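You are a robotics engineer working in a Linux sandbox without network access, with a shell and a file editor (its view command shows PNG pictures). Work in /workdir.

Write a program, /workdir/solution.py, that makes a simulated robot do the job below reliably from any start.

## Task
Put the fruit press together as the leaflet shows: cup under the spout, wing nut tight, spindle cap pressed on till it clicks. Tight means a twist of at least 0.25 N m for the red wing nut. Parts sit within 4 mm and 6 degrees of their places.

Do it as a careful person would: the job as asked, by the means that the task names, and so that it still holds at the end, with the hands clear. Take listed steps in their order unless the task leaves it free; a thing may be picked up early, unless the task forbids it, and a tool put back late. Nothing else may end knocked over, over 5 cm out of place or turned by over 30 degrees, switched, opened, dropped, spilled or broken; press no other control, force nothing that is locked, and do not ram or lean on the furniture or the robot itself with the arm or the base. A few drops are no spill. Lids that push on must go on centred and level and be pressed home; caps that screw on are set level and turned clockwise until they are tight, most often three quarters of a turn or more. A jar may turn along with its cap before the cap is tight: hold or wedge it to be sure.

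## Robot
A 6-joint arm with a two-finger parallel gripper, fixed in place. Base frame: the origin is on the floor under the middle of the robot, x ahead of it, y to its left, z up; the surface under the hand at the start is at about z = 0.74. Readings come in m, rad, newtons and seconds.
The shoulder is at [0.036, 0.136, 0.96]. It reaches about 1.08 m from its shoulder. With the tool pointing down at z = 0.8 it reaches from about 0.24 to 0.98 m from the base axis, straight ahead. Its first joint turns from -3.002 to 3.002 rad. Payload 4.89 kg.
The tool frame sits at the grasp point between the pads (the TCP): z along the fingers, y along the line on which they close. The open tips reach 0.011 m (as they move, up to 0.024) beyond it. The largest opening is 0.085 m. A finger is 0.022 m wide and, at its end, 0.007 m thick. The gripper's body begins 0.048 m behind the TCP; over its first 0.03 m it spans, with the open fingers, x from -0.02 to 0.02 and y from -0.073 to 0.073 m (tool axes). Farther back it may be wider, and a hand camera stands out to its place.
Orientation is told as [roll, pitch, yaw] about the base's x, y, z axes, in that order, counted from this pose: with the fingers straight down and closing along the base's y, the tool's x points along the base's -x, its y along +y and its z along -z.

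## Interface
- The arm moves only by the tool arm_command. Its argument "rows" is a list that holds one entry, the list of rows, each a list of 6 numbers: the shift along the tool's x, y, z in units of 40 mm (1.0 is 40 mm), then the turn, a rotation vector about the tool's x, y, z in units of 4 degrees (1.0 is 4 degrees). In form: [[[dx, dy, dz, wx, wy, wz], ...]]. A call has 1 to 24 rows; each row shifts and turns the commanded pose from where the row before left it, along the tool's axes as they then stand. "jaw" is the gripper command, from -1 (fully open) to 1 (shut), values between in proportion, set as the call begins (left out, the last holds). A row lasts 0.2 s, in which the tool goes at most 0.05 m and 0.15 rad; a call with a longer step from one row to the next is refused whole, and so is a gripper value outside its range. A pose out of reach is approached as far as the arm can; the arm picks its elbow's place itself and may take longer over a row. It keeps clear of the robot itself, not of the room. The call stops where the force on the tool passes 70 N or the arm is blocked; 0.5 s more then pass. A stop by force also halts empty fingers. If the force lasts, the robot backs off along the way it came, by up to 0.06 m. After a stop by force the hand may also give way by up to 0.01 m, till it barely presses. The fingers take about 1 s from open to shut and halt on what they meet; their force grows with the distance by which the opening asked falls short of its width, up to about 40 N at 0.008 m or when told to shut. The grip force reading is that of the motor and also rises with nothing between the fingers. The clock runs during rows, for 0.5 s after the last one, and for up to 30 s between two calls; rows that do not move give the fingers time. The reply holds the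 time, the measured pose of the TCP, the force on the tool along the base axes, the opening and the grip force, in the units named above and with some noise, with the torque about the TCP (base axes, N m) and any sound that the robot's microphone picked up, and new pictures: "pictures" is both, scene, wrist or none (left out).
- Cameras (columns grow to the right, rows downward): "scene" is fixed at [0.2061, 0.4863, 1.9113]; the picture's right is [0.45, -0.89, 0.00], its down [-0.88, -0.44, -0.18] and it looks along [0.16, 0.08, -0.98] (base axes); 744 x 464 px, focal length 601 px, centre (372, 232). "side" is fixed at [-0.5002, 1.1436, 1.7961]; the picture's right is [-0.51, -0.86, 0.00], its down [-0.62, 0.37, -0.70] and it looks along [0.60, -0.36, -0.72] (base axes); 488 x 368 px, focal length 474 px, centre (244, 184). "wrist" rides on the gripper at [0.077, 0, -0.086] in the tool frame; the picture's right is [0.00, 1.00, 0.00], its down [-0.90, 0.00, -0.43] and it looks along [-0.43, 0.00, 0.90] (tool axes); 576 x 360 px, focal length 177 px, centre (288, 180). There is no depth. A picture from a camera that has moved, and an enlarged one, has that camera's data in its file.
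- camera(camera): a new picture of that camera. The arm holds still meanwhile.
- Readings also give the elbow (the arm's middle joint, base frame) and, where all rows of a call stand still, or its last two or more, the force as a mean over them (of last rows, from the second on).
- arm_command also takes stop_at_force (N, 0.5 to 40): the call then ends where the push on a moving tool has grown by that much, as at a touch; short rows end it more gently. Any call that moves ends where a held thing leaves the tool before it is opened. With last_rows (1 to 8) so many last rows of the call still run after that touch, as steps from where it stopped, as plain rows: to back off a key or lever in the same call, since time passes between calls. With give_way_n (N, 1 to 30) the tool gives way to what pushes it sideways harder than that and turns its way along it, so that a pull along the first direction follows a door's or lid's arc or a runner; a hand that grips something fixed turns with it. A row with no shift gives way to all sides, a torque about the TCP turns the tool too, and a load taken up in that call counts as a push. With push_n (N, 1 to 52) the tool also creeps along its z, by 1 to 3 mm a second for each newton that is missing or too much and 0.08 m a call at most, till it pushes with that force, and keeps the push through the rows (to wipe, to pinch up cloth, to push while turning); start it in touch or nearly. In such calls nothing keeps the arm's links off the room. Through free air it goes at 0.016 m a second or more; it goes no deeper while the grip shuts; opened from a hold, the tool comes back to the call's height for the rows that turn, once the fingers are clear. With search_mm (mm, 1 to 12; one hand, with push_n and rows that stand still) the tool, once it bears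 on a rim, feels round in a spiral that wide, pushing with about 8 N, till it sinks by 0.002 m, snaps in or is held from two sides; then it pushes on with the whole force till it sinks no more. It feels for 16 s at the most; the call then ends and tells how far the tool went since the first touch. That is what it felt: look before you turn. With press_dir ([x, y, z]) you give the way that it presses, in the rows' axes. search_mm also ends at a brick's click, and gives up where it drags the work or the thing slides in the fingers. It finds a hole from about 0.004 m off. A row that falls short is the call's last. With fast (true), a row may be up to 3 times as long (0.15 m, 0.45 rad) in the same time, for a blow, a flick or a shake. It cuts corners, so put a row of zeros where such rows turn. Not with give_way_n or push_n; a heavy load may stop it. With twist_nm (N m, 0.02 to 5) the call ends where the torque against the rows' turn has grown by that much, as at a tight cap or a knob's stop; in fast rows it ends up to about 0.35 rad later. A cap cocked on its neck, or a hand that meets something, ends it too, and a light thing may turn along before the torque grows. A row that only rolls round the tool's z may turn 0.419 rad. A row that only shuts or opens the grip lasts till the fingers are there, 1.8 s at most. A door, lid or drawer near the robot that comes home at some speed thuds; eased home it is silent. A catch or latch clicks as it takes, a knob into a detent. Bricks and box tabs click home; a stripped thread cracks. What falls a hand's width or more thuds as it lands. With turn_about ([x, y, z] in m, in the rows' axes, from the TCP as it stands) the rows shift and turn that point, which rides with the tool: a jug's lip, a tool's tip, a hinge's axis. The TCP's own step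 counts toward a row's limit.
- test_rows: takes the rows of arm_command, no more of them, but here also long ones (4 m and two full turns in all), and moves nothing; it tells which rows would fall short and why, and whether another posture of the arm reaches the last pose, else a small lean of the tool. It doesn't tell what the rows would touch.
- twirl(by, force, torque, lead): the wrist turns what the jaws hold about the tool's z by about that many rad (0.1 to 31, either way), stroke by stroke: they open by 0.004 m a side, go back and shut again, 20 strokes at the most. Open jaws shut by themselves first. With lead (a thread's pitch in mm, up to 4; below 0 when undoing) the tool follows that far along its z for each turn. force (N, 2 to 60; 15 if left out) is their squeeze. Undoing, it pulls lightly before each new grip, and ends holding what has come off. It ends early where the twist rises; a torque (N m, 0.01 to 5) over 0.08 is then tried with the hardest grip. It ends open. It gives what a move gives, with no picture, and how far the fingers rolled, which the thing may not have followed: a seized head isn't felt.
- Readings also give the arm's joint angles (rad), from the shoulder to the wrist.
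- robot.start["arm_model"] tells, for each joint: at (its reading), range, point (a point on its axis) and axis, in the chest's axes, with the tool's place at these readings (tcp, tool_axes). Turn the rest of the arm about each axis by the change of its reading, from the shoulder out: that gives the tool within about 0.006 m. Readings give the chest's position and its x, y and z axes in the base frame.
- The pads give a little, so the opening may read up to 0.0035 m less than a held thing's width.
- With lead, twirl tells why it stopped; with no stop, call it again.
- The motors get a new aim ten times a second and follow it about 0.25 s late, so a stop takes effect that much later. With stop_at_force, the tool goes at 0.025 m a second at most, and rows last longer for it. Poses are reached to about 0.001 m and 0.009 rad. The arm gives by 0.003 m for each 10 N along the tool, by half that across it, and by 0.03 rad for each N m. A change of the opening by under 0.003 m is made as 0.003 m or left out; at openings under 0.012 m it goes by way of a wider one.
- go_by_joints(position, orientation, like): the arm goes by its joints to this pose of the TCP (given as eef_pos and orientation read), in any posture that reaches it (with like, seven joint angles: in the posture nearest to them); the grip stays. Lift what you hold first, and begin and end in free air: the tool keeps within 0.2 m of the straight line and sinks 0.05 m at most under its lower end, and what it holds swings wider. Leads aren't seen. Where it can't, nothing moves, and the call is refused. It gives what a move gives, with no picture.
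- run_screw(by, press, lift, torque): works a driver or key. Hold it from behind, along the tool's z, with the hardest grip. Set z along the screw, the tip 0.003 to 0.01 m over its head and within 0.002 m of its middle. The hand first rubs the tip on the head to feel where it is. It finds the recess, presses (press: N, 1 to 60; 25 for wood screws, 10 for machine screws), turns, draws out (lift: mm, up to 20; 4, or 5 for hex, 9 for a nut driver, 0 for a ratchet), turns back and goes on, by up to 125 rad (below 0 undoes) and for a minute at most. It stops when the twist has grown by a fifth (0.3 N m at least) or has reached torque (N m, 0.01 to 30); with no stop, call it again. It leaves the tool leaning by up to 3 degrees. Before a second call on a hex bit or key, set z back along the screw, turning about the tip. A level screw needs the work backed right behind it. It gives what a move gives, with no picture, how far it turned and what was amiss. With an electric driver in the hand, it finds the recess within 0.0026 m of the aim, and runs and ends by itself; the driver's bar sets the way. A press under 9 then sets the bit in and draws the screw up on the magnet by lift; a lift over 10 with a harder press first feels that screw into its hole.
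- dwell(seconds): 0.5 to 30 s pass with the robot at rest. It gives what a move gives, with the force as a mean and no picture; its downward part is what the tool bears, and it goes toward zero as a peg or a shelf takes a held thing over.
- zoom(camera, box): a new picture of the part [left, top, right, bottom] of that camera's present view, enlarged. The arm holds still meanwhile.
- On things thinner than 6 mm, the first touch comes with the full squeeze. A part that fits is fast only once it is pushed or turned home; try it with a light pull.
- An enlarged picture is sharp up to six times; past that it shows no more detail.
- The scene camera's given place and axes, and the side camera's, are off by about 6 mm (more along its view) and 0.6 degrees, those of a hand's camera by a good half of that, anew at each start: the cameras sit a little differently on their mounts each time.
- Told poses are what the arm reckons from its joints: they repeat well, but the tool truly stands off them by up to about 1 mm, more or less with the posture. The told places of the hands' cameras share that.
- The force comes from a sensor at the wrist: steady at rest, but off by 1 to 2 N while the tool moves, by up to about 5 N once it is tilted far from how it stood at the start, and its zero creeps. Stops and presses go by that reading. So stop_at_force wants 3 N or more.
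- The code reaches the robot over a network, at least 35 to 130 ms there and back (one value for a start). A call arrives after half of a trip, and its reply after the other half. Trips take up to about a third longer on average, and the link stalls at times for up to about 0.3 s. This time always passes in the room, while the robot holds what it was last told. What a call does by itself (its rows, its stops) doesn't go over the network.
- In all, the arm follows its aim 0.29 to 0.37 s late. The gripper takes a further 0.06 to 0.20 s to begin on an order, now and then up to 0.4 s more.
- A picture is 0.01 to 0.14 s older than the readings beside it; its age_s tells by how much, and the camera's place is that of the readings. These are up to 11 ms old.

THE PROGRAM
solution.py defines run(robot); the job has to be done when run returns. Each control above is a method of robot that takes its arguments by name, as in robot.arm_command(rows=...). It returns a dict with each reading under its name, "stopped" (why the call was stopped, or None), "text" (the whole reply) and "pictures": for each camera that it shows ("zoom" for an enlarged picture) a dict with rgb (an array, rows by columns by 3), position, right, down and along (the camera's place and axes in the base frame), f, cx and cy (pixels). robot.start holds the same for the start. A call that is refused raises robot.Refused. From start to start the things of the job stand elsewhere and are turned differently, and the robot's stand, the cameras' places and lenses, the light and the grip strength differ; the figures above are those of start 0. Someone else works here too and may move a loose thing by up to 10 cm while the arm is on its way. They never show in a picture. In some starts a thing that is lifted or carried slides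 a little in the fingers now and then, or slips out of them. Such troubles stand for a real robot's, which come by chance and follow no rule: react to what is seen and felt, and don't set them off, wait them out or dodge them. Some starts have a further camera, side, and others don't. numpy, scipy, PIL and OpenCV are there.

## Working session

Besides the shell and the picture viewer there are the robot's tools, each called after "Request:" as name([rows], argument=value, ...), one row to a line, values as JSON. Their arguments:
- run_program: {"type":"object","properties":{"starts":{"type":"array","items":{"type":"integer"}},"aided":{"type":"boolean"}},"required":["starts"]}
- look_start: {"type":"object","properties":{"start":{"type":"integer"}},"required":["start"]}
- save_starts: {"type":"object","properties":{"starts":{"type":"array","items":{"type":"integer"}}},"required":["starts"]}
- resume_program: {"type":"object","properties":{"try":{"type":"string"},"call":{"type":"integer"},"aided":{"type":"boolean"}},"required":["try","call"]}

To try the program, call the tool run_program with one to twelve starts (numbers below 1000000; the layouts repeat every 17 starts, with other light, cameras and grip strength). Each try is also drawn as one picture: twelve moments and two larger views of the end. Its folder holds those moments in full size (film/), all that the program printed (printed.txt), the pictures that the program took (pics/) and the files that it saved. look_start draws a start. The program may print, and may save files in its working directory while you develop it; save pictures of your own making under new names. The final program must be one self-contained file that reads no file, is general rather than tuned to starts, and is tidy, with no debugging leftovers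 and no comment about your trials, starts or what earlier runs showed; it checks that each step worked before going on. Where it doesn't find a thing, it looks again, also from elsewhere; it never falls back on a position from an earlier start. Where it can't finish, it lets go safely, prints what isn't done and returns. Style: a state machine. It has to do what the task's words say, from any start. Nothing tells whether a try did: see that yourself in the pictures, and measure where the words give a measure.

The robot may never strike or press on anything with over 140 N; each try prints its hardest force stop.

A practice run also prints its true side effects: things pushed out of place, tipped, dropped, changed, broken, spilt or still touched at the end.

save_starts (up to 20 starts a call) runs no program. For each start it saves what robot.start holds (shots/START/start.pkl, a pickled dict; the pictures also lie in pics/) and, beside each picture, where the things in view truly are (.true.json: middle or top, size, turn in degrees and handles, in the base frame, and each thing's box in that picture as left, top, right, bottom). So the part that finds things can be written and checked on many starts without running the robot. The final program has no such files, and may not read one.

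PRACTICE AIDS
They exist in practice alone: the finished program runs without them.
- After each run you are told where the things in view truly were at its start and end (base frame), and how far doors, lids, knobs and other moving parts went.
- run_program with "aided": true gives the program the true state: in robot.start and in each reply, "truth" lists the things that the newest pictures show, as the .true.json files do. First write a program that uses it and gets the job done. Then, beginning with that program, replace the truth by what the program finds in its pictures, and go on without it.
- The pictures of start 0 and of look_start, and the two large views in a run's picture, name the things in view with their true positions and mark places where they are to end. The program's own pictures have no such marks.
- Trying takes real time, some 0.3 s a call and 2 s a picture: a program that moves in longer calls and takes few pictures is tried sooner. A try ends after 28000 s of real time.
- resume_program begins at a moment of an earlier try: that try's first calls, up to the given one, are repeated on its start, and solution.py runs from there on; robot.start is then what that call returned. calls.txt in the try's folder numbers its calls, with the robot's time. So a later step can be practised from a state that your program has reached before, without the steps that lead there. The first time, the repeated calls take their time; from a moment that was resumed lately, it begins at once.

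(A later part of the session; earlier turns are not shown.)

```bash
cd /workdir && cat src/50_planning.py src/60_arm.py src/65_world.py
```

```text
# ---------------------------------------------------------------- planning

# How the hand holds a part: the tool's pose in the part's frame, the pinch, and how far the tool leans.
Hold = namedtuple('Hold', 'tool pinch pitch')
LET_GO = 3.5
LEANS = np.radians([0, 15, 30, 45])


def hand_at(tool, opening):
    return Thing(hand_shape(round(opening)), tool)


def room(tool, opening, things, load=None, within=25):
    """The least room that the hand, the arm and a held thing (placed in the tool's frame) have among the things."""
    joints = posture(tool).joints
    links = [np.linspace(a, b + 15 * unit(b - a), 14) for a, b in zip(joints, joints[1:])]
    limbs = (np.vstack(links[:2]), WRIST_RADIUS), (np.vstack(links[2:]), FOREARM_RADIUS)
    moving = [hand_at(tool, opening)] + ([load.at(tool @ load.place)] if load else [])
    least = min([axis[:, 2].min() - radius for axis, radius in limbs] + [part.corners[:, 2].min() for part in moving]) - TABLE
    for thing in things:
        least = min([least] + [thing.distance(axis, within + radius) - radius for axis, radius in limbs]
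                    + [part.apart(thing, within) for part in moving])
    return least


def holds(thing, pinches, lean):
    """The holds that lean so far on the thing."""
    for pinch, pitch, flip in itertools.product(pinches, {-lean, lean}, (1, -1)):
        down = carry(pose(turn=pitch * pinch.across), pinch.down)
        corner = max(10 * np.cos(pitch) + 8.5 * abs(np.sin(pitch)), 7.5 * np.cos(pitch) + 11 * abs(np.sin(pitch)))
        pad_middle = pinch.tip - corner * pinch.down
        tool = frame(pad_middle - (fingertip(pinch.width) - 10) * down, flip * pinch.across, down)
        if not thing.tipped or hand_at(thing.place @ tool, pinch.width + 2).apart(thing, 1) > -0.5:
            yield Hold(tool, pinch, pitch)


def awkwardness(tool, opening, lift, things, tightest=0.3):
    """What it costs to put the hand there and to lift it so high; infinite if it has less room than the tightest."""
    if not (reachable(tool) and reachable(shifted(tool, lift * Z))):
        return np.inf
    free, arm = np.inf, posture(tool)
    for up in np.arange(0, lift, 20):
        free = min(free, room(shifted(tool, up * Z), opening, things, within=15))
        if free < tightest:
            return np.inf
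    return 6 / (max(free, 0) + 1) + max(0, arm.stretch - 760) / 40 + 0.2 * abs(arm.roll)


def takeable(thing, things, leans=LEANS):
    return any(awkwardness(thing.place @ hold.tool, hold.pinch.opening, 25, things) < np.inf
               for lean in leans for hold in holds(thing, thing.pinches, lean))


def best_hold(thing, pinches, goals, hover, things, leans=LEANS):
    """The least awkward hold that serves both where the thing lies and at one of the goals, with that goal."""
    options = []
    for lean in leans:
        costs = {}
        for hold in holds(thing, pinches, lean):
            tool = thing.place @ hold.tool
            snags = sum(distance < 40 and angle < 0.5 for distance, angle in (gap(tool, snag) for snag in thing.snags))
            cost = 6 * abs(hold.pitch) + 2.5 * snags + awkwardness(tool, hold.pinch.opening, 25, things)
            for goal in goals if cost < np.inf else ():
                key = tuple(np.round(goal @ hold.tool, 2).ravel())
                if key not in costs:
                    costs[key] = awkwardness(goal @ hold.tool, hold.pinch.width + LET_GO, hover, things, -1.2)
                options.append((cost + costs[key], hold, goal))
        cost, hold, goal = min(options, key=lambda option: option[0], default=(np.inf, None, None))
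        if cost < 6 * lean + 4.5:
            break
    return (hold, goal) if cost < np.inf else None


def swing(start, end):
    """Poses along an arc round the shoulder that turn the wrist the way round in which its range allows."""
    first, last = posture(start), posture(end)
    sweep = wrap(last.swing - first.swing)
    twist = first.roll - last.roll
    unswung = turned(turned(end, -twist * Z, end[:3, 3]), -sweep * Z, SHOULDER)
    count = int(max(gap(start, end)[0] / 40, (abs(sweep + twist) + gap(start, unswung)[1]) / 0.14)) + 1
    way = [(between(start, unswung, i / count), i / count) for i in range(count + 1)]
    return [drawn_in(turned(turned(T, share * twist * Z, T[:3, 3]), share * sweep * Z, SHOULDER)) for T, share in way]


def route(start, end, opening, things, load=None):
    """The lowest level way from above one pose to above another that passes clear of the things."""
    lowest = max(start[2, 3], end[2, 3])
    for height in np.arange(lowest, TABLE + 460, 25):
        way = swing(*(shifted(T, (height - T[2, 3]) * Z) for T in (start, end)))
        margins = np.minimum(18, 6 + np.array([min(gap(T, way[0])[0], gap(T, way[-1])[0]) for T in way]) / 4)
        if all(room(T, opening, things, load, 20) > margin for T, margin in zip(way, margins)):
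            return way
    return swing(*(shifted(T, (max(lowest, TABLE + 460) - T[2, 3]) * Z) for T in (start, end)))


def lifted_clear(tool, opening, things, load=None):
    """The pose, drawn within reach and lifted till it is clear of the things."""
    while room(drawn_in(tool), opening, things, load) < 20 and tool[2, 3] < TABLE + 460:
        tool = shifted(tool, 20 * Z)
    return drawn_in(tool)


def vantage(point, height, roll, things):
    """A clear tool pose over a point, at least so high, with the wrist at about that roll."""
    level = frame((*point[:2], height), np.cross(Z, heading(np.arctan2(point[1], point[0]))), -Z)
    return lifted_clear(turned(level, (posture(level).roll - roll) * Z, level[:3, 3]), FULL_OPENING, things)


def sighting_pose(tool, point):
    """The pose, shifted sideways till the camera sees the point along the fingers, and so past what they hold."""
    away = point - carry(tool, CAMERA_MOUNT[:3, 3])
    return shifted(tool, away - tool[:3, 2] * away[2] / tool[2, 2])
# ---------------------------------------------------------------- the robot

STILL = [0.0] * 6
ROW_SECONDS = 0.2
GIVE_PER_NEWTON = 0.55


class Interrupted(Exception):
    """A move didn't get to its end, or a held part was lost."""


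class Arm:
    """Moves the tool by poses. `tool` is where it was last sent, set right by each picture of the wrist camera."""

    def __init__(self, robot):
        self.robot, self.pinched_to, self.sounds = robot, None, ''
        self.note(robot.start)
        self.tool = self.measured

    def note(self, reply):
        self.reply = reply
        axes = Rotation.from_euler('xyz', reply['orientation']) * Rotation.from_rotvec(np.pi * Y)
        self.measured = pose(1000 * np.array(reply['eef_pos']), axes.as_rotvec())
        self.opening = 1000 * reply['grip_width']
        self.force, self.torque = np.array(reply['force']), np.array(reply['wrist_torque'])
        self.sounds += str(reply.get('heard', ''))

    @property
    def holding(self):
        return self.pinched_to is not None and self.opening > self.pinched_to + 1.8

    @property
    def clicked(self):
        return any(word in self.sounds for word in ('snap', 'click'))

    def send(self, rows, **options):
        held = self.holding
        self.note(self.robot.arm_command(rows=[rows], **options))
        if held and not self.holding:
            self.tool = self.measured
            raise Interrupted('the part has left the fingers')

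    def follow(self, way, speed=220, spin=1.6, **options):
        """Goes through the poses at a speed in mm/s and rad/s. A move that feels its way tells if it got there."""
        steps = [self.tool]
        for target in way:
            start = steps[-1]
            distance, angle = gap(start, target)
            rolls = distance < 0.1 and start[:3, 2] @ target[:3, 2] > 0.999999
            turn = ROW_SECONDS * min(spin, 2.0 if rolls or options.get('fast') else 0.72)
            count = int(np.ceil(max(distance / (speed * ROW_SECONDS), angle / turn) - 1e-4))
            steps += [between(start, target, (i + 1) / count) for i in range(count)]
        for first in range(0, len(steps) - 1, 23):
            part = steps[first:first + 24]
            moves = [inverse(a) @ b for a, b in zip(part, part[1:])]
            self.send([[*map(float, T[:3, 3] / 40), *map(float, turn_of(T) / np.radians(4))] for T in moves] + [STILL],
                      **options)
            distance, angle = gap(self.measured, part[-1])
            if self.reply['stopped'] or distance > 8 or angle > 0.06:
                self.tool = self.measured
                if options.keys() & {'stop_at_force', 'twist_nm'}:
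                    return False
                raise Interrupted(self.reply['stopped'] or 'the arm fell short')
            self.tool = part[-1]
        return True

    def move(self, target, **options):
        return self.follow([target], **options)

    def rise(self, height, **options):
        """Straight up, and in toward the robot where the arm is too short for that."""
        count = int(height / 40) + 1
        self.follow([drawn_in(shifted(self.tool, height * (i + 1) / count * Z)) for i in range(count)], **options)

    def travel(self, target, things, load=None):
        """Up, across and down to the target, or as near to it as the arm reaches."""
        way = route(self.tool, target, self.opening, things, load)
        ups = np.arange(0, way[0][2, 3] - self.tool[2, 3], 40)
        downs = np.arange(0, way[0][2, 3] - target[2, 3], 40)[::-1]
        self.follow([drawn_in(shifted(self.tool, up * Z)) for up in ups[1:]] + way
                    + [drawn_in(shifted(target, up * Z)) for up in downs])

    def twist(self, angle, spin, **options):
        """Rolls the tool clockwise, and tells if it got that far."""
        count = min(int(abs(angle) / (spin * ROW_SECONDS)) + 1, 24)
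        self.send([[0, 0, 0, 0, 0, float(angle / count / np.radians(4))]] * count, **options)
        self.tool = shifted(self.tool, (self.measured - self.tool)[2, 3] * Z)
        self.tool = self.tool @ flat(0, 0, 0, yaw_of(inverse(self.tool) @ self.measured))
        return not self.reply['stopped']

    def push_till_click(self, forces):
        """Presses downward with one force after the other till something clicks, and eases off again."""
        for force in forces:
            self.send([STILL] * 6, push_n=force)
            if self.clicked:
                break
        self.send([[0, 0, -(GIVE_PER_NEWTON * force + 5) / 200, 0, 0, 0]] * 5 + [STILL])
        self.tool = self.measured

    def open_to(self, opening):
        self.pinched_to = None
        self.send([STILL], jaw=float(np.interp(opening, (0, 7.6, 20.8, 42.8, FULL_OPENING), (1, 0.8, 0.5, 0, -1))))

    def pinch(self, width, squeeze):
        """Shuts the fingers on a thing, and tells if it is as wide as it should be."""
        self.open_to(width - squeeze)
        self.pinched_to = max(width - squeeze, 0)
        return self.holding and abs(self.opening - width) < 4


class Cameras:
    def __init__(self, robot, arm):
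        self.robot, self.arm = robot, arm
        self.whole = robot.start['pictures']
        self.corrections = {name: np.eye(4) for name in self.whole}
        self.greys = {name: grey_of(picture) for name, picture in self.whole.items()}

    def look(self, name, points=None):
        """A new view from that camera, enlarged to frame the points if there are any."""
        if points is None:
            picture = self.robot.camera(camera=name)['pictures'][name]
        else:
            whole = View(self.whole[name], self.corrections[name], 0)
            if name == 'wrist':
                whole.place = self.arm.tool @ CAMERA_MOUNT @ self.corrections[name]
            pixels = whole.project(points).clip(0, whole.size)
            size = whole.size * np.clip((np.ptp(pixels, axis=0) / whole.size).max(), 0.3, 1)
            corner = np.clip((pixels.min(0) + pixels.max(0) - size) / 2, 0, whole.size - size)
            picture = self.robot.zoom(camera=name, box=[int(v) for v in (*corner, *(corner + size))])['pictures']['zoom']
        if name == 'wrist':
            self.arm.tool = camera_pose(picture) @ inverse(CAMERA_MOUNT)
        return View(picture, self.corrections[name], self.greys[name], [hand_at(self.arm.tool, self.arm.opening)])


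def about(things, margin):
    """Points that frame the things with a margin."""
    corners = np.vstack([thing.corners[::max(1, len(thing.corners) // 100)] for thing in things])
    return np.vstack([corners + margin * heading(a) for a in np.arange(4) * np.pi / 2])
# ---------------------------------------------------------------- what is known of the table

MOVED = 125.0
SLACK = 6.0


class World:
    """The things that have been found, with their places."""

    def __init__(self):
        self.things, self.footprints, self.mirages = [], [], []

    def all_of(self, kind):
        return [thing for thing in self.things if thing.kind is kind]

    def first(self, kind):
        return self.all_of(kind)[0]

    def without(self, *things):
        return [thing for thing in self.things if thing not in things]

    def riders(self, base):
        return [rider for thing in self.things if thing.carrier is base for rider in [thing] + self.riders(thing)]

    def cages_on(self, base):
        return [rider for rider in self.riders(base) if rider.kind is CAGE]

    def put(self, base, place):
        """Notes a new place for a thing and for all that rides on it."""
        move = place @ inverse(base.place)
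        for thing in [base] + self.riders(base):
            thing.place = move @ thing.place

    def take(self, thing):
        self.things = self.without(thing, *self.riders(thing))

    def refute(self, thing):
        """Strikes out a thing that isn't where it was thought to be."""
        self.take(thing)
        self.mirages.append(thing)

    def spot(self, kind, rests, sights, count):
        """Adds the likeliest things of a kind that the views, each with its area, show, till there are so many."""
        def coincide(a, b):
            return np.linalg.norm(a.middle - b.middle) < 15

        slots = RACK_SLOTS if kind is RACK else []
        models = [joined(Thing(kind.shape, rest, kind), [Thing(STAVE.shape, rest @ slot) for slot in slots]) for rest in rests]
        found = [seen for model in models for view, area in sights for seen in detect(view, model, self.things, area)]
        found.sort(key=lambda seen: sum(m.kind is kind and coincide(m, seen.thing) for m in self.mirages) - seen.mark)
        for mark, thing in found:
            free = all(thing.apart(other, 1) > -3 and not coincide(thing, other) for other in self.things)
            if free and mark > LIKELY and len(self.all_of(kind)) < count:
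                thing = Thing(kind.shape, thing.place, kind)
                self.things += [thing] + [Thing(STAVE.shape, thing.place @ slot, STAVE, thing) for slot in slots]
                self.footprints += list(thing.corners[:, :2])

    def sight(self, thing, view, span, radius=0, play=ON_TABLE):
        """The likeliest sighting of a thing within a span of its place and, with a radius, farther off.

        Its own staves count as part of it. Other riders may sit a little off, so they only hide it."""
        riders = self.riders(thing)
        loose = [rider for rider in riders if rider.kind is not STAVE or rider.carrier is not thing]
        own, others = joined(thing, riders, loose), self.without(thing, *riders)
        near = [refined(view, own.at(own.place @ start), others, play, span) for start in play.starts]
        far = detect(view, joined(thing, riders), others, (own.middle, radius), 4) if radius else []
        far = [seen for seen in far if all(thing.at(seen.thing.place).apart(other, 1) > -3 for other in others)]
        if loose:
            far = [refined(view, own.at(seen.place), others, play, 3) for _, seen in far if gap(seen.place, thing.place)[0] > 15]
        return likeliest(near + far)

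    def locate(self, thing, view, span, radius=0, play=ON_TABLE):
        """Sets right the place of a thing and its riders, and tells if the view shows it."""
        mark, seen = self.sight(thing, view, span, radius, play)
        if mark > LIKELY:
            self.put(thing, seen.place)
        return mark > LIKELY

    def find(self, thing, view, radius):
        """Finds a thing in a wide view, at its place or moved. The stand's place is known better than such a view tells."""
        mark, seen = self.sight(thing, view, 12)
        if mark < SURE:
            mark, seen = self.sight(thing, view, 12, radius)
        unmoved = thing.kind is STAND and np.linalg.norm(thing.at(seen.place).corners - thing.corners, axis=1).max() < SLACK
        if mark > LIKELY and not unmoved:
            self.put(thing, seen.place)
        return mark > LIKELY

    def confirm(self, thing, view):
        """Makes sure of a thing in passing. A cage hides the stand that bears it, and so has to vouch for it."""
        cages = self.cages_on(thing)
        return self.sight(cages[0], view, 3, play=SEATED).mark > LIKELY if cages else self.find(thing, view, MOVED)

    def centre(self, view):
        """Sets the stand right by the end of its spindle, if that is about where it should be, and the cage on it."""
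        stand = self.first(STAND)
        end, riders = Thing(SPINDLE_END, stand.place), self.riders(stand)
        settle(end, view, riders, UPRIGHT, 3)
        fit([end], [view], riders, UPRIGHT)
        if Outline(view, end, riders).support() < 0.5:
            return False
        self.put(stand, shifted(stand.place, end.middle - carry(stand.place, SPINDLE_END.middle)))
        for cage in self.cages_on(stand):
            self.locate(cage, view, 2, play=SEATED)
        return True

    def watch(self, view, centre):
        """Checks the things round another one, and finds those again that have been moved, also from out of view."""
        for thing in self.without(centre):
            if thing.carrier or thing.kind is LEAFLET or thing.apart(centre, 150) >= 150:
                continue
            if view.unhidden(thing.corners, self.without(thing, *self.riders(thing))).mean() > 0.6:
                self.confirm(thing, view)
            elif not self.cages_on(thing):
                mark, seen = self.sight(thing, view, 12, MOVED)
                if mark > 1.3 * LIKELY and gap(seen.place, thing.place)[0] > 15:
                    self.put(thing, seen.place)

    def clearings(self, thing, rest, spots, yaws, margin, avoid=()):
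        """Places for a thing that rests so, with its middle over one of the spots, on the table and clear of all else."""
        table = cv2.convexHull(np.float32(self.footprints))
        for spot, yaw in itertools.product(spots, yaws):
            there = thing.at(flat(*spot[:2], 0, yaw) @ rest)
            if (all(cv2.pointPolygonTest(table, corner[:2], True) > -5 for corner in there.corners[::5])
                    and all(there.apart(other, margin + 1) > margin for other in [*self.without(thing), *avoid])):
                yield there.place

    def free_slots(self):
        """The places in the rack where no stave stands."""
        return [slot for rack in self.all_of(RACK) for slot in RACK_SLOTS
                if all(gap(rack.place @ slot, stave.place)[0] > 15 for stave in self.all_of(STAVE))]
```

```bash
cd /workdir && sed -n 1,340p src/70_job.py
```

```text
# ---------------------------------------------------------------- the job

GENTLY, FIRMLY = dict(stop_at_force=5), dict(stop_at_force=8)
YIELDING = dict(FIRMLY, give_way_n=1.5)


class Step(NamedTuple):
    """A step of the leaflet or, without a name, a move that prepares one."""
    name: str
    kind: Kind
    base: Kind                  # the part that this one is set on; None for the table
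    place: np.ndarray           # its place on that one
    hover: float                # how high above that place it waits to be lined up
    short: float = 15           # how far short of it it may come to rest
    nudge: tuple = (0.9, 0)     # by how much it is shifted and turned where it catches
    aim: np.ndarray = 0 * X     # how far beside its place it is aimed
    slant: np.ndarray = 0 * X   # the slant of its way down
    feel: dict = GENTLY         # how the hand feels its way down
    pinch: Pinch = None         # a pinch that alone fits its place, but is too slight for a long way
    halt: np.ndarray = None     # where, from its place, it is then set down first to be taken by that pinch


STEPS = [Step('cup', CUP, STAND, flat(124, 0, 16), 93, 4, (1.5, 0), aim=1.2 * X),
         Step('pan', PAN, STAND, flat(0, 0, 80), 142, 10, (0.9, 0.018), feel=YIELDING),
         Step('cage', CAGE, PAN, flat(0, 0, 4), 34, 5, (1.2, 0)),
         *[Step(f'stave {i + 1}', STAVE, CAGE, flat(0, 0, 0, i * np.pi / 5) @ flat(STAVE_CIRCLE, 0, 0, np.pi / 2), 76, 7, (2, 0))
           for i in range(10)],
         *[Step(f'board {i + 1}', BOARD, PAN, flat(0, 0, 4, i * np.pi), 96, -1.5, (0.9, 0.02), (0.9, 0, 4), -0.035 * X,
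                pinch=BOARD_TOOTH, halt=flat(24, 0, 88)) for i in range(2)],
         *[Step(f'block {i + 1}', BLOCK, PAN, flat(0, y, 40), 100, 3.5, (1.2, 0.025)) for i, y in enumerate((20, -20))],
         Step('plate', PLATE, STAND, flat(0, 0, 158), 63, 6),
         Step('wing nut', NUT, STAND, flat(0, 0, 182.5), 39, 13.5, feel=YIELDING),
         Step('cap', CAP, STAND, flat(0, 0, 202.5), 20, 4.5, feel=FIRMLY)]

ROUND_SPINDLE = PAN, BOARD, BLOCK, PLATE, NUT, CAP
FREE_WAYS = {CUP: X + Y, BLOCK: X}      # the axes along which its seat leaves a part free to slide
INVENTORY = {STAND: 1, RACK: 1, LEAFLET: 1, PAN: 1, CAGE: 1, CUP: 1, PLATE: 1, NUT: 1, BOARD: 2, BLOCK: 2, CAP: 1,
             STAVE: 10}
OVER_ALL = TABLE + SPINDLE_TOP + 18
OVER_LOOSE = TABLE + 105
EASY_REACH = 815.0
LEG = 38.0
LOSS_LAG = 70.0
IN_HOOP = 52.0
STROKE_END = 2.7
TIGHT = 0.45


class GiveUp(Exception):
    """The job can't be finished."""


def reach_of(point):
    return np.linalg.norm((point - SHOULDER)[:2])


def threaded(part):
    """Whether the part is the nut, and on the spindle."""
    return part.kind is NUT and part.carrier is not None


def play_of(part):
    return THREADED if threaded(part) else SEATED if part.carrier else ON_TABLE


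def nudges(step):
    """Small shifts and turns of a part that catches, the smallest first."""
    shift, turn = step.nudge
    ways = [(shift, 0, 0), (0, shift, 0), (0, -shift, 0), (-shift, 0, 0)] + ([(0, 0, turn), (0, 0, -turn)] if turn else [])
    return [flat(size * x, size * y, 0, size * yaw) for size in (1, 2) for x, y, yaw in ways]


def next_leg(step, part):
    """The step or, if it has a halt that the part hasn't come to yet, the move to there."""
    return step if step.halt is None or part.carrier else Step('', step.kind, step.base, step.place @ step.halt, 20, 6)


class Job:
    """A state machine: each state is a method that returns the next state, or None at the end."""

    def __init__(self, robot):
        self.robot, self.arm, self.world = robot, Arm(robot), World()
        self.cameras = Cameras(robot, self.arm)
        self.mishaps = Interrupted, robot.Refused, ValueError, IndexError
        self.fitted, self.tries, self.calibrated = {}, Counter(), False
        self.step = self.part = self.hold = self.goal = self.load = self.lost_at = None
        scene = camera_pose(robot.start['pictures']['scene'])
        aim = scene[:3, 3] + scene[:3, 2] * (TABLE - scene[2, 3]) / scene[2, 2]
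        self.bearing = np.arctan2(aim[1], aim[0])

    def run(self):
        state = self.survey
        while state:
            try:
                state = state()
            except self.mishaps:
                state = self.recover
            except GiveUp as reason:
                print(f'Giving up: {reason}.')
                state = self.abandon

    def count(self, what, most):
        self.tries[what] += 1
        if self.tries[what] > most:
            raise GiveUp(f'{what} too often')

    def seat(self, step=None):
        step = step or self.step
        return self.world.first(step.base).place @ step.place if step.base else step.place

    def goals(self, step):
        """The places, all alike, at which a step aims its part."""
        turns = step.kind.turns or 12
        return [self.seat(step) @ pose(step.aim, 2 * np.pi * i / turns * Z) for i in range(turns)]

    def home(self):
        """The place at which the part is to end."""
        return self.seat() @ pose(turn=yaw_of(self.goal) * Z)

    def at_home(self):
        """Whether the part is seen at its place."""
        offset = inverse(self.home()) @ self.part.place
        if threaded(self.part):
            return np.linalg.norm(offset[:3, 3]) < 4 and tilt_of(offset) < 0.07
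        if np.linalg.norm(offset[:3, 3] * FREE_WAYS.get(self.part.kind, 0)) > 2.1 + 0.3 * self.tries['slid the part']:
            return False
        return np.linalg.norm(offset[:3, 3]) < 5.5 and np.linalg.norm(turn_of(offset)) < 0.09

    def target(self, above, aside=np.eye(4)):
        """The tool pose that puts the held part so high above its goal."""
        return shifted(self.seat() @ self.goal @ aside @ pose(above * self.step.slant) @ inverse(self.load.place), above * Z)

    def height(self):
        """How high the held part is above its goal."""
        return self.arm.measured[2, 3] - self.target(0)[2, 3]

    def over(self, place, height=0.0):
        """The pose from which the hand looks at the part at that place: clear above it, and at least so high."""
        tool = place @ self.hold.tool
        lowest = hand_at(tool, self.hold.pinch.width).corners[:, 2].min()
        lift = max(self.part.at(place).corners[:, 2].max() + 25, height) - lowest
        return drawn_in(tool @ pose(lift / tool[2, 2] * Z))

    def look(self, things, margin, camera='wrist'):
        view = self.cameras.look(camera, about(things, margin))
        view.screens += [self.load.at(self.arm.tool @ self.load.place)] if self.load else []
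        return view

    def lower(self, floor, aside):
        """Lowers the part till it bears on something, in legs, between which a picture sets the hand's drift right."""
        while True:
            level = self.height() - LEG
            last = level < floor + 24
            if not self.arm.move(self.target(floor if last else level, aside), speed=9, **self.step.feel) or last:
                print('   short %.1f' % self.height(), fmt(aside))
                return self.height()
            self.cameras.look('wrist')

    def work_down(self, floor, enough):
        """Lowers the part and, where it catches before it is low enough, nudges it one way after the other.

        Tells the heights at which it has stopped since it last got on."""
        arm, aside, untried = self.arm, np.eye(4), nudges(self.step)
        self.count('lowered the part', 16)
        heights = [self.lower(floor, aside)]
        for _ in range(24):
            if heights[-1] <= enough or not untried:
                break
            trial = aside @ untried.pop(0)
            arm.follow([shifted(arm.tool, 5 * Z), self.target(heights[-1] + 5, trial)], speed=15)
            heights.append(self.lower(floor, trial))
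            if heights[-1] < min(heights[:-1]) - 4:
                aside, untried, heights = trial, nudges(self.step), heights[-1:]
        return heights

    def let_go(self, place):
        """Opens the fingers as far as there is room, notes the part at that place and rises clear of it."""
        arm, world, part, pinch = self.arm, self.world, self.part, self.hold.pinch
        openings = np.linspace(pinch.opening, pinch.width + LET_GO, 4)
        arm.open_to(next((opening for opening in openings if room(arm.tool, opening, world.things) > 3), openings[-1]))
        part.place, part.carrier, self.load = place, self.step.base and world.first(self.step.base), None
        world.things.append(part)
        if part.astray:
            arm.move(drawn_in(arm.tool @ pose(-45 * Z)), speed=40)
        arm.rise(max(self.over(place)[2, 3] - arm.tool[2, 3], 0), speed=50)

    def park(self, side):
        """Takes the arm out of the fixed cameras' way."""
        spot = SHOULDER + 500 * heading(self.bearing + 0.9 * side)
        self.arm.travel(vantage(spot, TABLE + 330, 0, self.world.things), self.world.things, self.load)

    def sights(self):
        """One set of views of the table after the other, each view with its area, and the kinds to seek in them."""
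        cameras, things = self.cameras, self.world.things
        centres = [760 * heading(self.bearing + side) + TABLE * Z for side in (-0.42, 0, 0.42)]
        parts = [kind for kind in INVENTORY if kind is not LEAFLET]
        for side, camera in itertools.product((-1, 1), ('scene', 'side')):
            if camera in cameras.whole:
                self.park(side)
                whole = cameras.look(camera)
                yield [(whole, (centres[1], 650))], [STAND, RACK]
                yield [(whole, (1070 * heading(self.bearing), 330))], [LEAFLET]
                yield [(cameras.look(camera, [centre + 370 * heading(a) for a in range(6)]), (centre, 340))
                       for centre in centres], parts
        for roll, centre in itertools.product((0, 2.5), centres):
            self.arm.travel(vantage(centre, TABLE + 400, roll, things), things)
            yield [(cameras.look('wrist'), (centre, 340))], parts

    def seek(self, thing):
        """Looks from other places for a thing that wasn't where it was thought to be. Tells if it is found."""
        world = self.world
        for roll in -1.5, 1.5:
            self.arm.travel(vantage(thing.middle, TABLE + 400, roll, world.things), world.things, self.load)
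            if world.find(thing, self.look([thing], 200), 1.5 * MOVED):
                return True
        self.park(-1)
        return world.find(thing, self.look([thing], 200, 'scene'), 1.5 * MOVED)

    def plan(self, step, part, others):
        """The hold and the goal with which the part gets from where it is to the step's place, if there are any."""
        pinches = [step.pinch] if step.pinch else part.pinches
        if threaded(part):
            turn = flat(0, 0, 0, yaw_of(inverse(self.seat(step)) @ part.place))
            return best_hold(part, pinches, [self.seat(step) @ turn], 25, others, [0])
        return best_hold(part, pinches, self.goals(step), step.hover, others)

    def adopt(self, step, part):
        """Takes up a step with that part, if some hold suits both ends of the part's way."""
        plan = self.plan(step, part, self.world.without(part))
        if plan:
            self.step, self.part, (self.hold, goal) = step, part, plan
            self.goal = inverse(self.seat()) @ goal
        return bool(plan)

    def asides(self, part, rest, avoid=()):
        """Moves that set a part aside so that it rests thus, the nearest first. A stave stands only in the rack."""
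        world = self.world
        if part.kind is STAVE and tilt_of(rest) < 0.1:
            return (Step('', STAVE, RACK, slot, 32, 7, (2, 0)) for slot in world.free_slots())
        spots = [SHOULDER + r * heading(self.bearing + a) for r in range(520, 840, 40) for a in np.arange(-0.9, 0.9, 0.06)]
        spots.sort(key=lambda spot: np.linalg.norm((spot - part.middle)[:2]))
        yaws = yaw_of(part.place) + np.pi / 4 * np.array([0, 1, -1, 2, -2, 3, -3, 4] if part.kind.turns or part.tipped else [0])
        return (Step('', part.kind, None, place, 20)
                for margin in (35, 12) for place in world.clearings(part, rest, spots, yaws, margin, avoid))

    def adopt_detour(self, part, step=None, avoid=()):
        """Takes up setting a part upright at a handy place, one from which it can be fitted if a step is named."""
        others = self.world.without(part)
        avoid = [*avoid, Thing(BUILT_UP, self.world.first(STAND).place)]
        moves = self.asides(part, part.kind.rightings[part.lie], avoid)
        for move in itertools.islice(moves, 120 if takeable(part, others) else 0):
            there = part.at(self.seat(move))
            if tilt_of(there.place) > 0.1:
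                there = part.at(flat(*there.middle[:2], 0, yaw_of(there.place)) @ part.kind.rests[0])
            if (self.plan(move, part, others) and takeable(there, others + avoid, [0])
                    and (not step or self.plan(next_leg(step, there), there, others))):
                return self.adopt(move, part)
        return False

    def adopt_turning(self, part):
        """Takes up laying a part that has tipped over where, and the way round in which, the hand can right it."""
        others, rest, righting = self.world.without(part), part.kind.rests[part.lie], part.kind.rightings[part.lie]
        for move in itertools.islice(self.asides(part, rest), 400 if part.tipped and takeable(part, others) else 0):
            there = part.at(move.place)
            if (takeable(there, others, LEANS[-1:]) and self.plan(move, part, others)
                    and any(self.plan(then, there, others) for then in itertools.islice(self.asides(there, righting), 16))):
                return self.adopt(move, part)
        return False

    def adopt_stand_shift(self, way=None):
        """Takes up dragging the stand that way, else within easy reach, or first setting aside what lies in its path."""
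        world, stand = self.world, self.world.first(STAND)
        way = SHOULDER - stand.place[:3, 3] if way is None else way
        distance = max(44, reach_of(stand.place[:3, 3]) - EASY_REACH + 12)
        moves = [distance * heading(np.arctan2(way[1], way[0]) + a) for a in (0, 0.3, -0.3, 0.6, -0.6)]
        for place in world.clearings(stand, STAND.rests[0], [stand.middle + move for move in moves], [yaw_of(stand.place)], 10):
            if self.adopt(Step('', STAND, None, place, 25), stand):
                return True
        for there in (stand.at(shifted(stand.place, move)) for move in moves):
            blockers = [thing for thing in world.without(stand) if thing.apart(there, 11) <= 10]
            if all(t.kind.pinches for t in blockers) and any(self.adopt_detour(t, avoid=[there]) for t in blockers):
                return True
        return False

    def adopt_forethought(self):
        """Takes up moving a part that the hand could no longer take with the press built up beside it."""
        world, stand = self.world, self.world.first(STAND)
        lasting = [thing for thing in world.things if not thing.kind.pinches] + [stand, Thing(BUILT_UP, stand.place)]
        late = [part for kind in ROUND_SPINDLE[1:] + (CAGE,) for part in world.all_of(kind)]
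        return any(self.adopt_detour(part) or self.adopt_clearance(part) for part in late if not takeable(part, lasting))

    def adopt_clearance(self, part):
        """Takes up moving a loose thing that keeps the hand from a part."""
        def adopt_move(thing):
            if thing.kind is STAND:
                return self.adopt_stand_shift(thing.middle - part.middle)
            return self.adopt_detour(thing, avoid=[part.at(part.place)])

        world = self.world
        loose = [thing for thing in world.without(part) if thing.kind.pinches and not (thing.carrier or world.riders(thing))]
        near = sorted((thing for thing in loose if thing.apart(part, 90) < 90), key=lambda thing: thing.apart(part, 90))
        return not takeable(part, world.without(part)) and any(
            takeable(part, world.without(part, thing)) and adopt_move(thing) for thing in near)

    # The states.

    def survey(self):
        """Finds the things that aren't known."""
        def missing():
            return [kind for kind, count in INVENTORY.items() if len(world.all_of(kind)) < count]

        world, known = self.world, list(self.world.things)
        self.count('searched the table', 3)
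        for sights, kinds in self.sights():
            for kind in kinds:
                if kind in missing() and (kind is not STAVE or world.all_of(RACK)):
                    world.spot(kind, kind.rests if self.calibrated else kind.rests[:1], sights, INVENTORY[kind])
            if not missing():
                break
        if not world.all_of(STAND):
            raise GiveUp('the stand is nowhere to be seen')
        if not self.calibrated:
            return self.calibrate
        self.part = next((thing for thing in world.without(*known) if thing.kind.rests[1:] and not thing.carrier), None)
        return self.inspect if self.part else self.choose

    def calibrate(self):
        """Looks at the stand from four sides to learn how the wrist camera truly sits on the hand."""
        world, cameras, stand = self.world, self.cameras, self.world.first(STAND)
        surveyed, views = stand.place, []
        self.arm.open_to(FULL_OPENING)
        for roll, height in itertools.cycle(((-2.3, 360), (-0.8, 270), (0.8, 360), (2.3, 270))):
            self.count('looked at the stand', 14)
            self.arm.travel(vantage(stand.middle, TABLE + height, roll, world.things), world.things)
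            before, view = stand.place, self.look([stand], 50)
            world.locate(stand, view, 15, MOVED)
            views = views + [view] if gap(before, stand.place)[0] < 20 else [view]
            if len(views) == 4:
                break
        fit([stand], views, world.things, ON_TABLE, (8, 6, 4))
```

```bash
cd /workdir && sed -n 341,700p src/70_job.py
```

```text
        for _ in range(3):
            move = fit([stand], views, world.things, ON_TABLE, (6, 5, 4, 3, 2, 1.5, 1, 0.8), CAMERA_PLAY)
            cameras.corrections['wrist'] = cameras.corrections['wrist'] @ move
        if min(likeness(view, stand, world.things) for view in views) < LIKELY:
            cameras.corrections['wrist'] = np.eye(4)
            return self.calibrate
        offset = (stand.place - surveyed)[:3, 3]
        if np.linalg.norm(offset) < 25:
            cameras.corrections['scene'] = pose(offset @ camera_pose(cameras.whole['scene'])[:3, :3])
            for thing in world.without(stand):
                thing.place = shifted(thing.place, offset)
        self.calibrated = True
        return self.choose

    def choose(self):
        """Takes up the leaflet's next step, or first what it takes to make that step possible."""
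        world, stand = self.world, self.world.first(STAND)
        pending = [step for step in STEPS if step.name not in self.fitted]
        if not pending:
            return self.finish
        if any(self.adopt_detour(thing) or self.adopt_turning(thing) for thing in world.things if thing.astray):
            return self.approach
        if not self.fitted and self.tries['went for the part'] < 8:
            far = reach_of(stand.place[:3, 3]) > EASY_REACH
            if far and self.adopt_stand_shift() or self.adopt_forethought():
                return self.approach

        step = max((step for step in pending if step.kind is pending[0].kind), key=lambda s: reach_of(self.seat(s)[:3, 3]))
        free = [thing for thing in world.all_of(step.kind) if thing not in self.fitted.values()]
        free.sort(key=lambda thing: (thing is not self.part, reach_of(thing.middle)))
        if not free:
            return self.survey
        if (any(self.adopt(next_leg(step, part), part) for part in free) or any(self.adopt_detour(part, step) for part in free)
                or any(self.adopt_clearance(part) for part in free) or not self.fitted and self.adopt_stand_shift()):
            return self.approach
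        if free[0].carrier or self.tries['looked for the part'] > 2:
            raise GiveUp(f'the {step.kind.name} lies where the hand can\'t take it')
        self.part = free[0]
        return self.inspect

    def approach(self):
        """From above all things, makes sure of the part and of what stands round it."""
        world, part = self.world, self.part
        self.count('went for the part', 14)
        self.arm.open_to(self.hold.pinch.opening)
        self.arm.travel(self.over(part.place, OVER_ALL), world.things)
        expected, base = part.place, part.bottom
        if base.kind is STAND and part.carrier:
            return self.aim
        view = self.look([base], 130)
        if not world.confirm(base, view):
            if not self.seek(base):
                world.refute(base)
            return self.choose if world.all_of(STAND) else self.survey
        world.watch(view, base)
        distance, angle = gap(expected, part.place)
        cramped = awkwardness(part.place @ self.hold.tool, self.hold.pinch.opening, 25, world.without(part)) == np.inf
        return self.choose if distance > 25 or angle > 0.15 or cramped else self.aim

    def aim(self):
        """Feels its way down to close above the part, and measures its place."""
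        arm, part, expected = self.arm, self.part, self.part.place
        part.snags.append(expected @ self.hold.tool)
        arm.move(self.over(expected, OVER_LOOSE))
        if not arm.move(self.over(expected), stop_at_force=6):
            arm.move(self.over(expected, OVER_ALL), speed=80)
            return self.retrieve
        if not self.world.locate(part, self.look([part], 25), 4, play=play_of(part)):
            return self.retrieve if part.carrier or len(part.snags) > 1 else self.approach
        return self.grasp if gap(expected, part.place)[1] < 0.15 else self.choose

    def grasp(self):
        arm, part, pinch = self.arm, self.part, self.hold.pinch
        self.count('gripped the part', 40)
        tool, over = part.place @ self.hold.tool, self.over(part.place)
        way = [between(tool, over, left / gap(over, tool)[0]) for left in (22, 6, 4.5, 3, 1.5, 0)]
        arm.move(way[0], speed=80)
        arm.follow(way[1:], stop_at_force=4)
        if gap(arm.tool, tool)[0] > 3.5 or not arm.pinch(pinch.width, part.kind.squeeze):
            arm.open_to(pinch.opening)
            arm.move(over, speed=80)
            return self.approach if part.carrier or part.kind is STAND else self.inspect
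        part.snags.clear()
        self.world.take(part)
        self.load = part.at(inverse(arm.tool) @ part.place)
        if threaded(part):
            return self.screw
        over_seat = part.carrier and np.linalg.norm((arm.tool - self.target(0))[:2, 3]) < 40
        if part.kind is STAND or over_seat and part.kind in FREE_WAYS and self.height() < 3:
            return self.drag
        if over_seat:
            arm.rise(max(self.step.hover - self.height(), 10), speed=40)
            return self.align
        arm.rise(25, speed=40)
        return self.carry

    def drag(self):
        """Takes some of a part's weight and slides it home: the stand, which is too heavy to carry, or a part on its seat."""
        self.count('slid the part', 6)
        eased = shifted(self.arm.tool, (6 if self.part.kind is STAND else 0.7) * Z)
        slide = (self.home() - self.arm.tool @ self.load.place)[:3, 3] * (X + Y)
        self.arm.follow([eased, shifted(eased, slide)], speed=25, stop_at_force=35 if self.part.kind is STAND else 12)
        return self.release

    def carry(self):
        """Takes the part to above its goal, and makes sure of what stands there before it goes lower."""
        arm, world, step, expected = self.arm, self.world, self.step, self.seat()
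        self.count('carried the part', 12)
        base = step.base and world.first(step.base).bottom
        above = self.target(max(step.hover, OVER_ALL - expected[2, 3] - 10))
        if base and step.kind in ROUND_SPINDLE:
            above = lifted_clear(sighting_pose(above, carry(base.place, SPINDLE_TOP * Z)), arm.opening, world.things, self.load)
        arm.travel(above, world.things, self.load)
        if not base:
            clearing = self.part.at(expected)
            world.watch(self.look([clearing], 130), clearing)
        elif not (step.kind in ROUND_SPINDLE and world.centre(self.look([base], 0))):
            if not (world.confirm(base, self.look([base], 110)) or self.seek(base)):
                raise GiveUp(f'the {base.kind.name} is nowhere to be seen')
            if gap(expected, self.seat())[0] > 1:
                return self.carry
        if gap(arm.tool, self.target(step.hover))[0] > 4:
            arm.travel(self.target(step.hover), world.things, self.load)
        return self.align

    def align(self):
        """Sees the part in the hand and its seat in one picture, and lines the two up. Where pictures disagree, it averages."""
        arm, world, step = self.arm, self.world, self.step
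        for trust in 1, 1, 0.5, 0.4, 0.3:
            view = self.look([self.load.at(arm.tool @ self.load.place), self.part.at(self.seat())], 40)
            view.screens.pop()
            mark, held = in_hand(view, self.part.at(arm.tool @ inverse(self.hold.tool)), arm.tool, arm.opening)
            if mark > LIKELY:
                self.load.place = between(self.load.place, inverse(arm.tool) @ held.place, trust)
            view.screens.append(held)
            if step.base and step.kind not in ROUND_SPINDLE:
                world.locate(world.first(step.base), view, 0, play=SEATED)
            distance, angle = gap(arm.tool, self.target(step.hover))
            arm.move(self.target(step.hover), speed=50, spin=0.3)
            if not step.base or distance < 4 and angle < 0.05:
                break
        return self.shove if step.kind is BOARD and step.name else self.insert

    def shove(self):
        """The cage may stand off centre. So a board stops within the upper hoop and shoves it till it has room all round."""
        if self.work_down(IN_HOOP, IN_HOOP + 4)[-1] > IN_HOOP + 4:
            return self.withdraw
        self.cameras.look('wrist')
        for angle in 1.26, -1.26, 0:
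            self.arm.move(self.target(IN_HOOP, pose(1.5 * heading(angle) - IN_HOOP * self.step.slant)), speed=5, **GENTLY)
        self.arm.move(self.target(IN_HOOP), speed=9)
        return self.insert

    def insert(self):
        """Lowers the part to its seat. If it stops at one height try after try, it has slid in the fingers and is there."""
        step = self.step
        self.arm.sounds = ''
        heights = self.work_down(-12, step.short)
        bottomed = np.ptp(heights) < 2 and heights[-1] < step.short + 6 and self.tries['withdrew the part'] > 1
        if heights[-1] > step.short and not bottomed:
            return self.withdraw
        return {'cup': self.drag, 'wing nut': self.regrip}.get(step.name, self.release)

    def withdraw(self):
        """Takes a part that won't go in back up the way it came."""
        self.count('withdrew the part', 8)
        self.arm.follow([shifted(self.arm.tool, 5 * Z), self.target(self.height() + 5)], speed=15)
        self.arm.move(self.target(self.step.hover + 20), speed=40)
        return self.carry

    def screw(self):
        """Turns the nut clockwise as far as the wrist goes, following it down. If it jams on its way, undoes it."""
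        arm, roll = self.arm, posture(self.arm.tool).roll
        self.count('turned the nut', 30)
        free = arm.twist(STROKE_END - roll, 0.8, push_n=5, twist_nm=0.15)
        print('   short %.1f' % self.height(), posture(arm.tool).roll)
        if not free and self.height() > 3:
            arm.twist(max(-2, -STROKE_END - posture(arm.tool).roll), 0.8)
        elif not free and posture(arm.tool).roll < STROKE_END - 1:
            return self.tighten
        return self.regrip

    def regrip(self):
        """Lets go of the nut on the spindle and turns the wrist back above its wings."""
        self.let_go(self.arm.tool @ self.load.place)
        if not self.adopt(self.step, self.part):
            return self.choose
        self.arm.travel(self.over(self.part.place), self.world.things)
        return self.aim

    def tighten(self):
        """Turns on slowly till the twist is firm. The pads may slip round the hub till they bear on the wings."""
        for _ in range(2):
            if not self.arm.twist(0.58, 0.125, twist_nm=max(TIGHT - self.arm.torque[2], 0.05)):
                self.let_go(self.arm.tool @ self.load.place)
                return self.check
        return self.regrip

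    def press(self):
        """With the shut fingertips, presses on the cap harder and harder till it clicks."""
        arm, cap = self.arm, self.part
        self.count('pressed the cap', 3)
        top = frame(cap.place[:3, 3] + (np.ptp(cap.corners[:, 2]) + fingertip(0)) * Z, unit(arm.tool[:3, 1] * (1, 1, 0)), -Z)
        arm.move(shifted(top, 25 * Z), speed=80)
        if not self.world.locate(cap, self.look([cap], 25), 3, play=SEATED):
            return self.retrieve
        arm.open_to(0)
        arm.move(shifted(top, -5 * Z), speed=12, stop_at_force=3.5)
        arm.push_till_click((15, 25, 35, 45, 52))
        arm.rise(20, speed=40)
        arm.open_to(self.hold.pinch.opening)
        return self.check if arm.clicked else self.press

    def release(self):
        self.let_go(self.home())
        return self.press if self.step.kind is CAP and self.step.name and not self.arm.clicked else self.check

    def check(self):
        """Sees if the part sits at its place."""
        world, step, part = self.world, self.step, self.part
        if not step.name:
            stands = tilt_of(part.place) < 0.1 and world.locate(part, self.look([part], 60), 8, 40)
            return self.choose if stands else self.retrieve
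        mark, seen = let_down(self.look([part], 25), part, world.without(part), play_of(part), 14 * (part.kind is not STAVE))
        part.place = seen.place
        print('   check %.2f' % mark, fmt(inverse(self.home()) @ part.place))
        if mark > 0.8 * LIKELY and self.at_home():
            return self.tick_off
        return self.grasp if part.kind in FREE_WAYS and mark > LIKELY else self.retrieve

    def tick_off(self):
        """Notes the step as done. Where a part's seat leaves it little play, that tells its place better than a picture."""
        if self.part.kind not in (CAGE, NUT):
            self.part.place = self.home()
        self.fitted[self.step.name] = self.part
        self.tries.clear()
        return self.choose

    def retrieve(self):
        """Looks for a part that has gone astray where it last sat and, if it was over its seat, at and above that."""
        arm, world, part, step, home = self.arm, self.world, self.part, self.step, self.home()
        fell = part.at(part.place if self.lost_at is None else self.lost_at)
        over_seat = bool(step.name) and np.linalg.norm((fell.place - home)[:2, 3]) < 40
        others = world.without(part)
        world.things[:] = others + [part]
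        self.count('lost the part', 12)
        for roll in (0, 2, -2) if over_seat or part.carrier else ():
            arm.travel(vantage(fell.middle, max(OVER_ALL, fell.middle[2] + 140), roll, world.things), world.things)
            view = self.look([part, fell], 130)
            last = let_down(view, part, others, play_of(part), 3)
            caught = let_down(view, part.at(home), others, play_of(part), step.hover) if over_seat else last
            mark, seen = likeliest([last, caught])
            if mark > 1.3 * LIKELY:
                part.place, self.lost_at = seen.place, None
                if seen is not last.thing:
                    part.carrier = world.first(step.base)
                if not (over_seat and part.carrier) or part.kind is NUT or np.linalg.norm((part.place - home)[:2, 3]) > 15:
                    return self.choose
                if self.at_home() and part.kind not in FREE_WAYS:
                    return self.press if part.kind is CAP and not arm.clicked else self.tick_off
                pinch = carry(inverse(home) @ part.place, self.hold.pinch.tip) - self.hold.pinch.tip
                part.place = shifted(home, pinch[2] * Z)
                arm.open_to(self.hold.pinch.opening)
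                arm.travel(self.over(part.place), others)
                return self.check if part.kind in FREE_WAYS and pinch[2] < 3 else self.grasp
        return self.inspect

    def inspect(self):
        """Looks from several sides, first from afar, at a part that fell or couldn't be taken, to learn how it lies."""
        world, part = self.world, self.part
        self.count('looked for the part', 12)
        spot = part.middle
        if self.lost_at is not None:
            way = (part.at(self.lost_at).middle - spot) * (X + Y)
            spot = spot + way * max(0.5, 1 - LOSS_LAG / np.linalg.norm(way + Z))
        others, self.lost_at = world.without(part), None
        for radius, height, rolls in (200, 280, (0, 2.2, -2.2)), (part.shape.radius + 30, 150, (-2.2, -0.4, 1.5)):
            spot, views = np.r_[spot[:2], TABLE], []
            for roll in rolls:
                self.arm.travel(vantage(spot, TABLE + height, roll, others), others)
                views.append(self.cameras.look('wrist', [spot + radius * heading(a) for a in range(6)]))
            mark, seen = fallen(views, part, others, (spot, radius))
            if mark < LIKELY:
                break
            spot = seen.middle
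        if mark < 1.3 * LIKELY:
            world.take(part)
            return self.survey
        part.place, part.carrier, world.things = seen.place, None, others + [part]
        for view in views:
            world.watch(view, part)
        return self.choose

    def recover(self):
        """After a knock or the loss of a part, gets clear and takes stock."""
        arm = self.arm
        self.count('was interrupted', 8)
        if self.load and self.part.kind is STAND:
            return self.release
        if self.load and not arm.holding:
            if np.linalg.norm((arm.tool - self.target(0))[:2, 3]) < 8:
                return self.release
            self.lost_at, self.load = arm.tool @ self.load.place, None
        if self.load and threaded(self.part):
            return self.regrip
        arm.rise(max(TABLE + 300 - arm.tool[2, 3], 0), speed=80)
        if self.lost_at is not None:
            return self.retrieve
        return self.carry if self.load else self.choose if self.calibrated else self.survey

    def abandon(self):
        """Sets down what is in the hand where it came from, unless it stands firm already, and lets go."""
        arm = self.arm
        if self.load and arm.holding:
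            with contextlib.suppress(*self.mishaps):
                if not (threaded(self.part) or self.part.kind is STAND):
                    origin = self.part.place @ inverse(self.load.place)
                    arm.rise(max(TABLE + 300 - arm.tool[2, 3], 0), speed=60)
                    arm.travel(shifted(origin, 30 * Z), self.world.things, self.load)
                    arm.move(shifted(origin, -10 * Z), speed=9, stop_at_force=5)
                self.let_go(arm.tool @ self.load.place)
        return self.finish

    def finish(self):
        """Takes the hand clear of the press and tells what isn't done."""
        with contextlib.suppress(*self.mishaps):
            self.park(-1)
        undone = [step.name for step in STEPS if step.name not in self.fitted]
        print(f'Not fitted: {", ".join(undone)}.' if undone else 'The press is put together.')


def run(robot):
    Job(robot).run()
```

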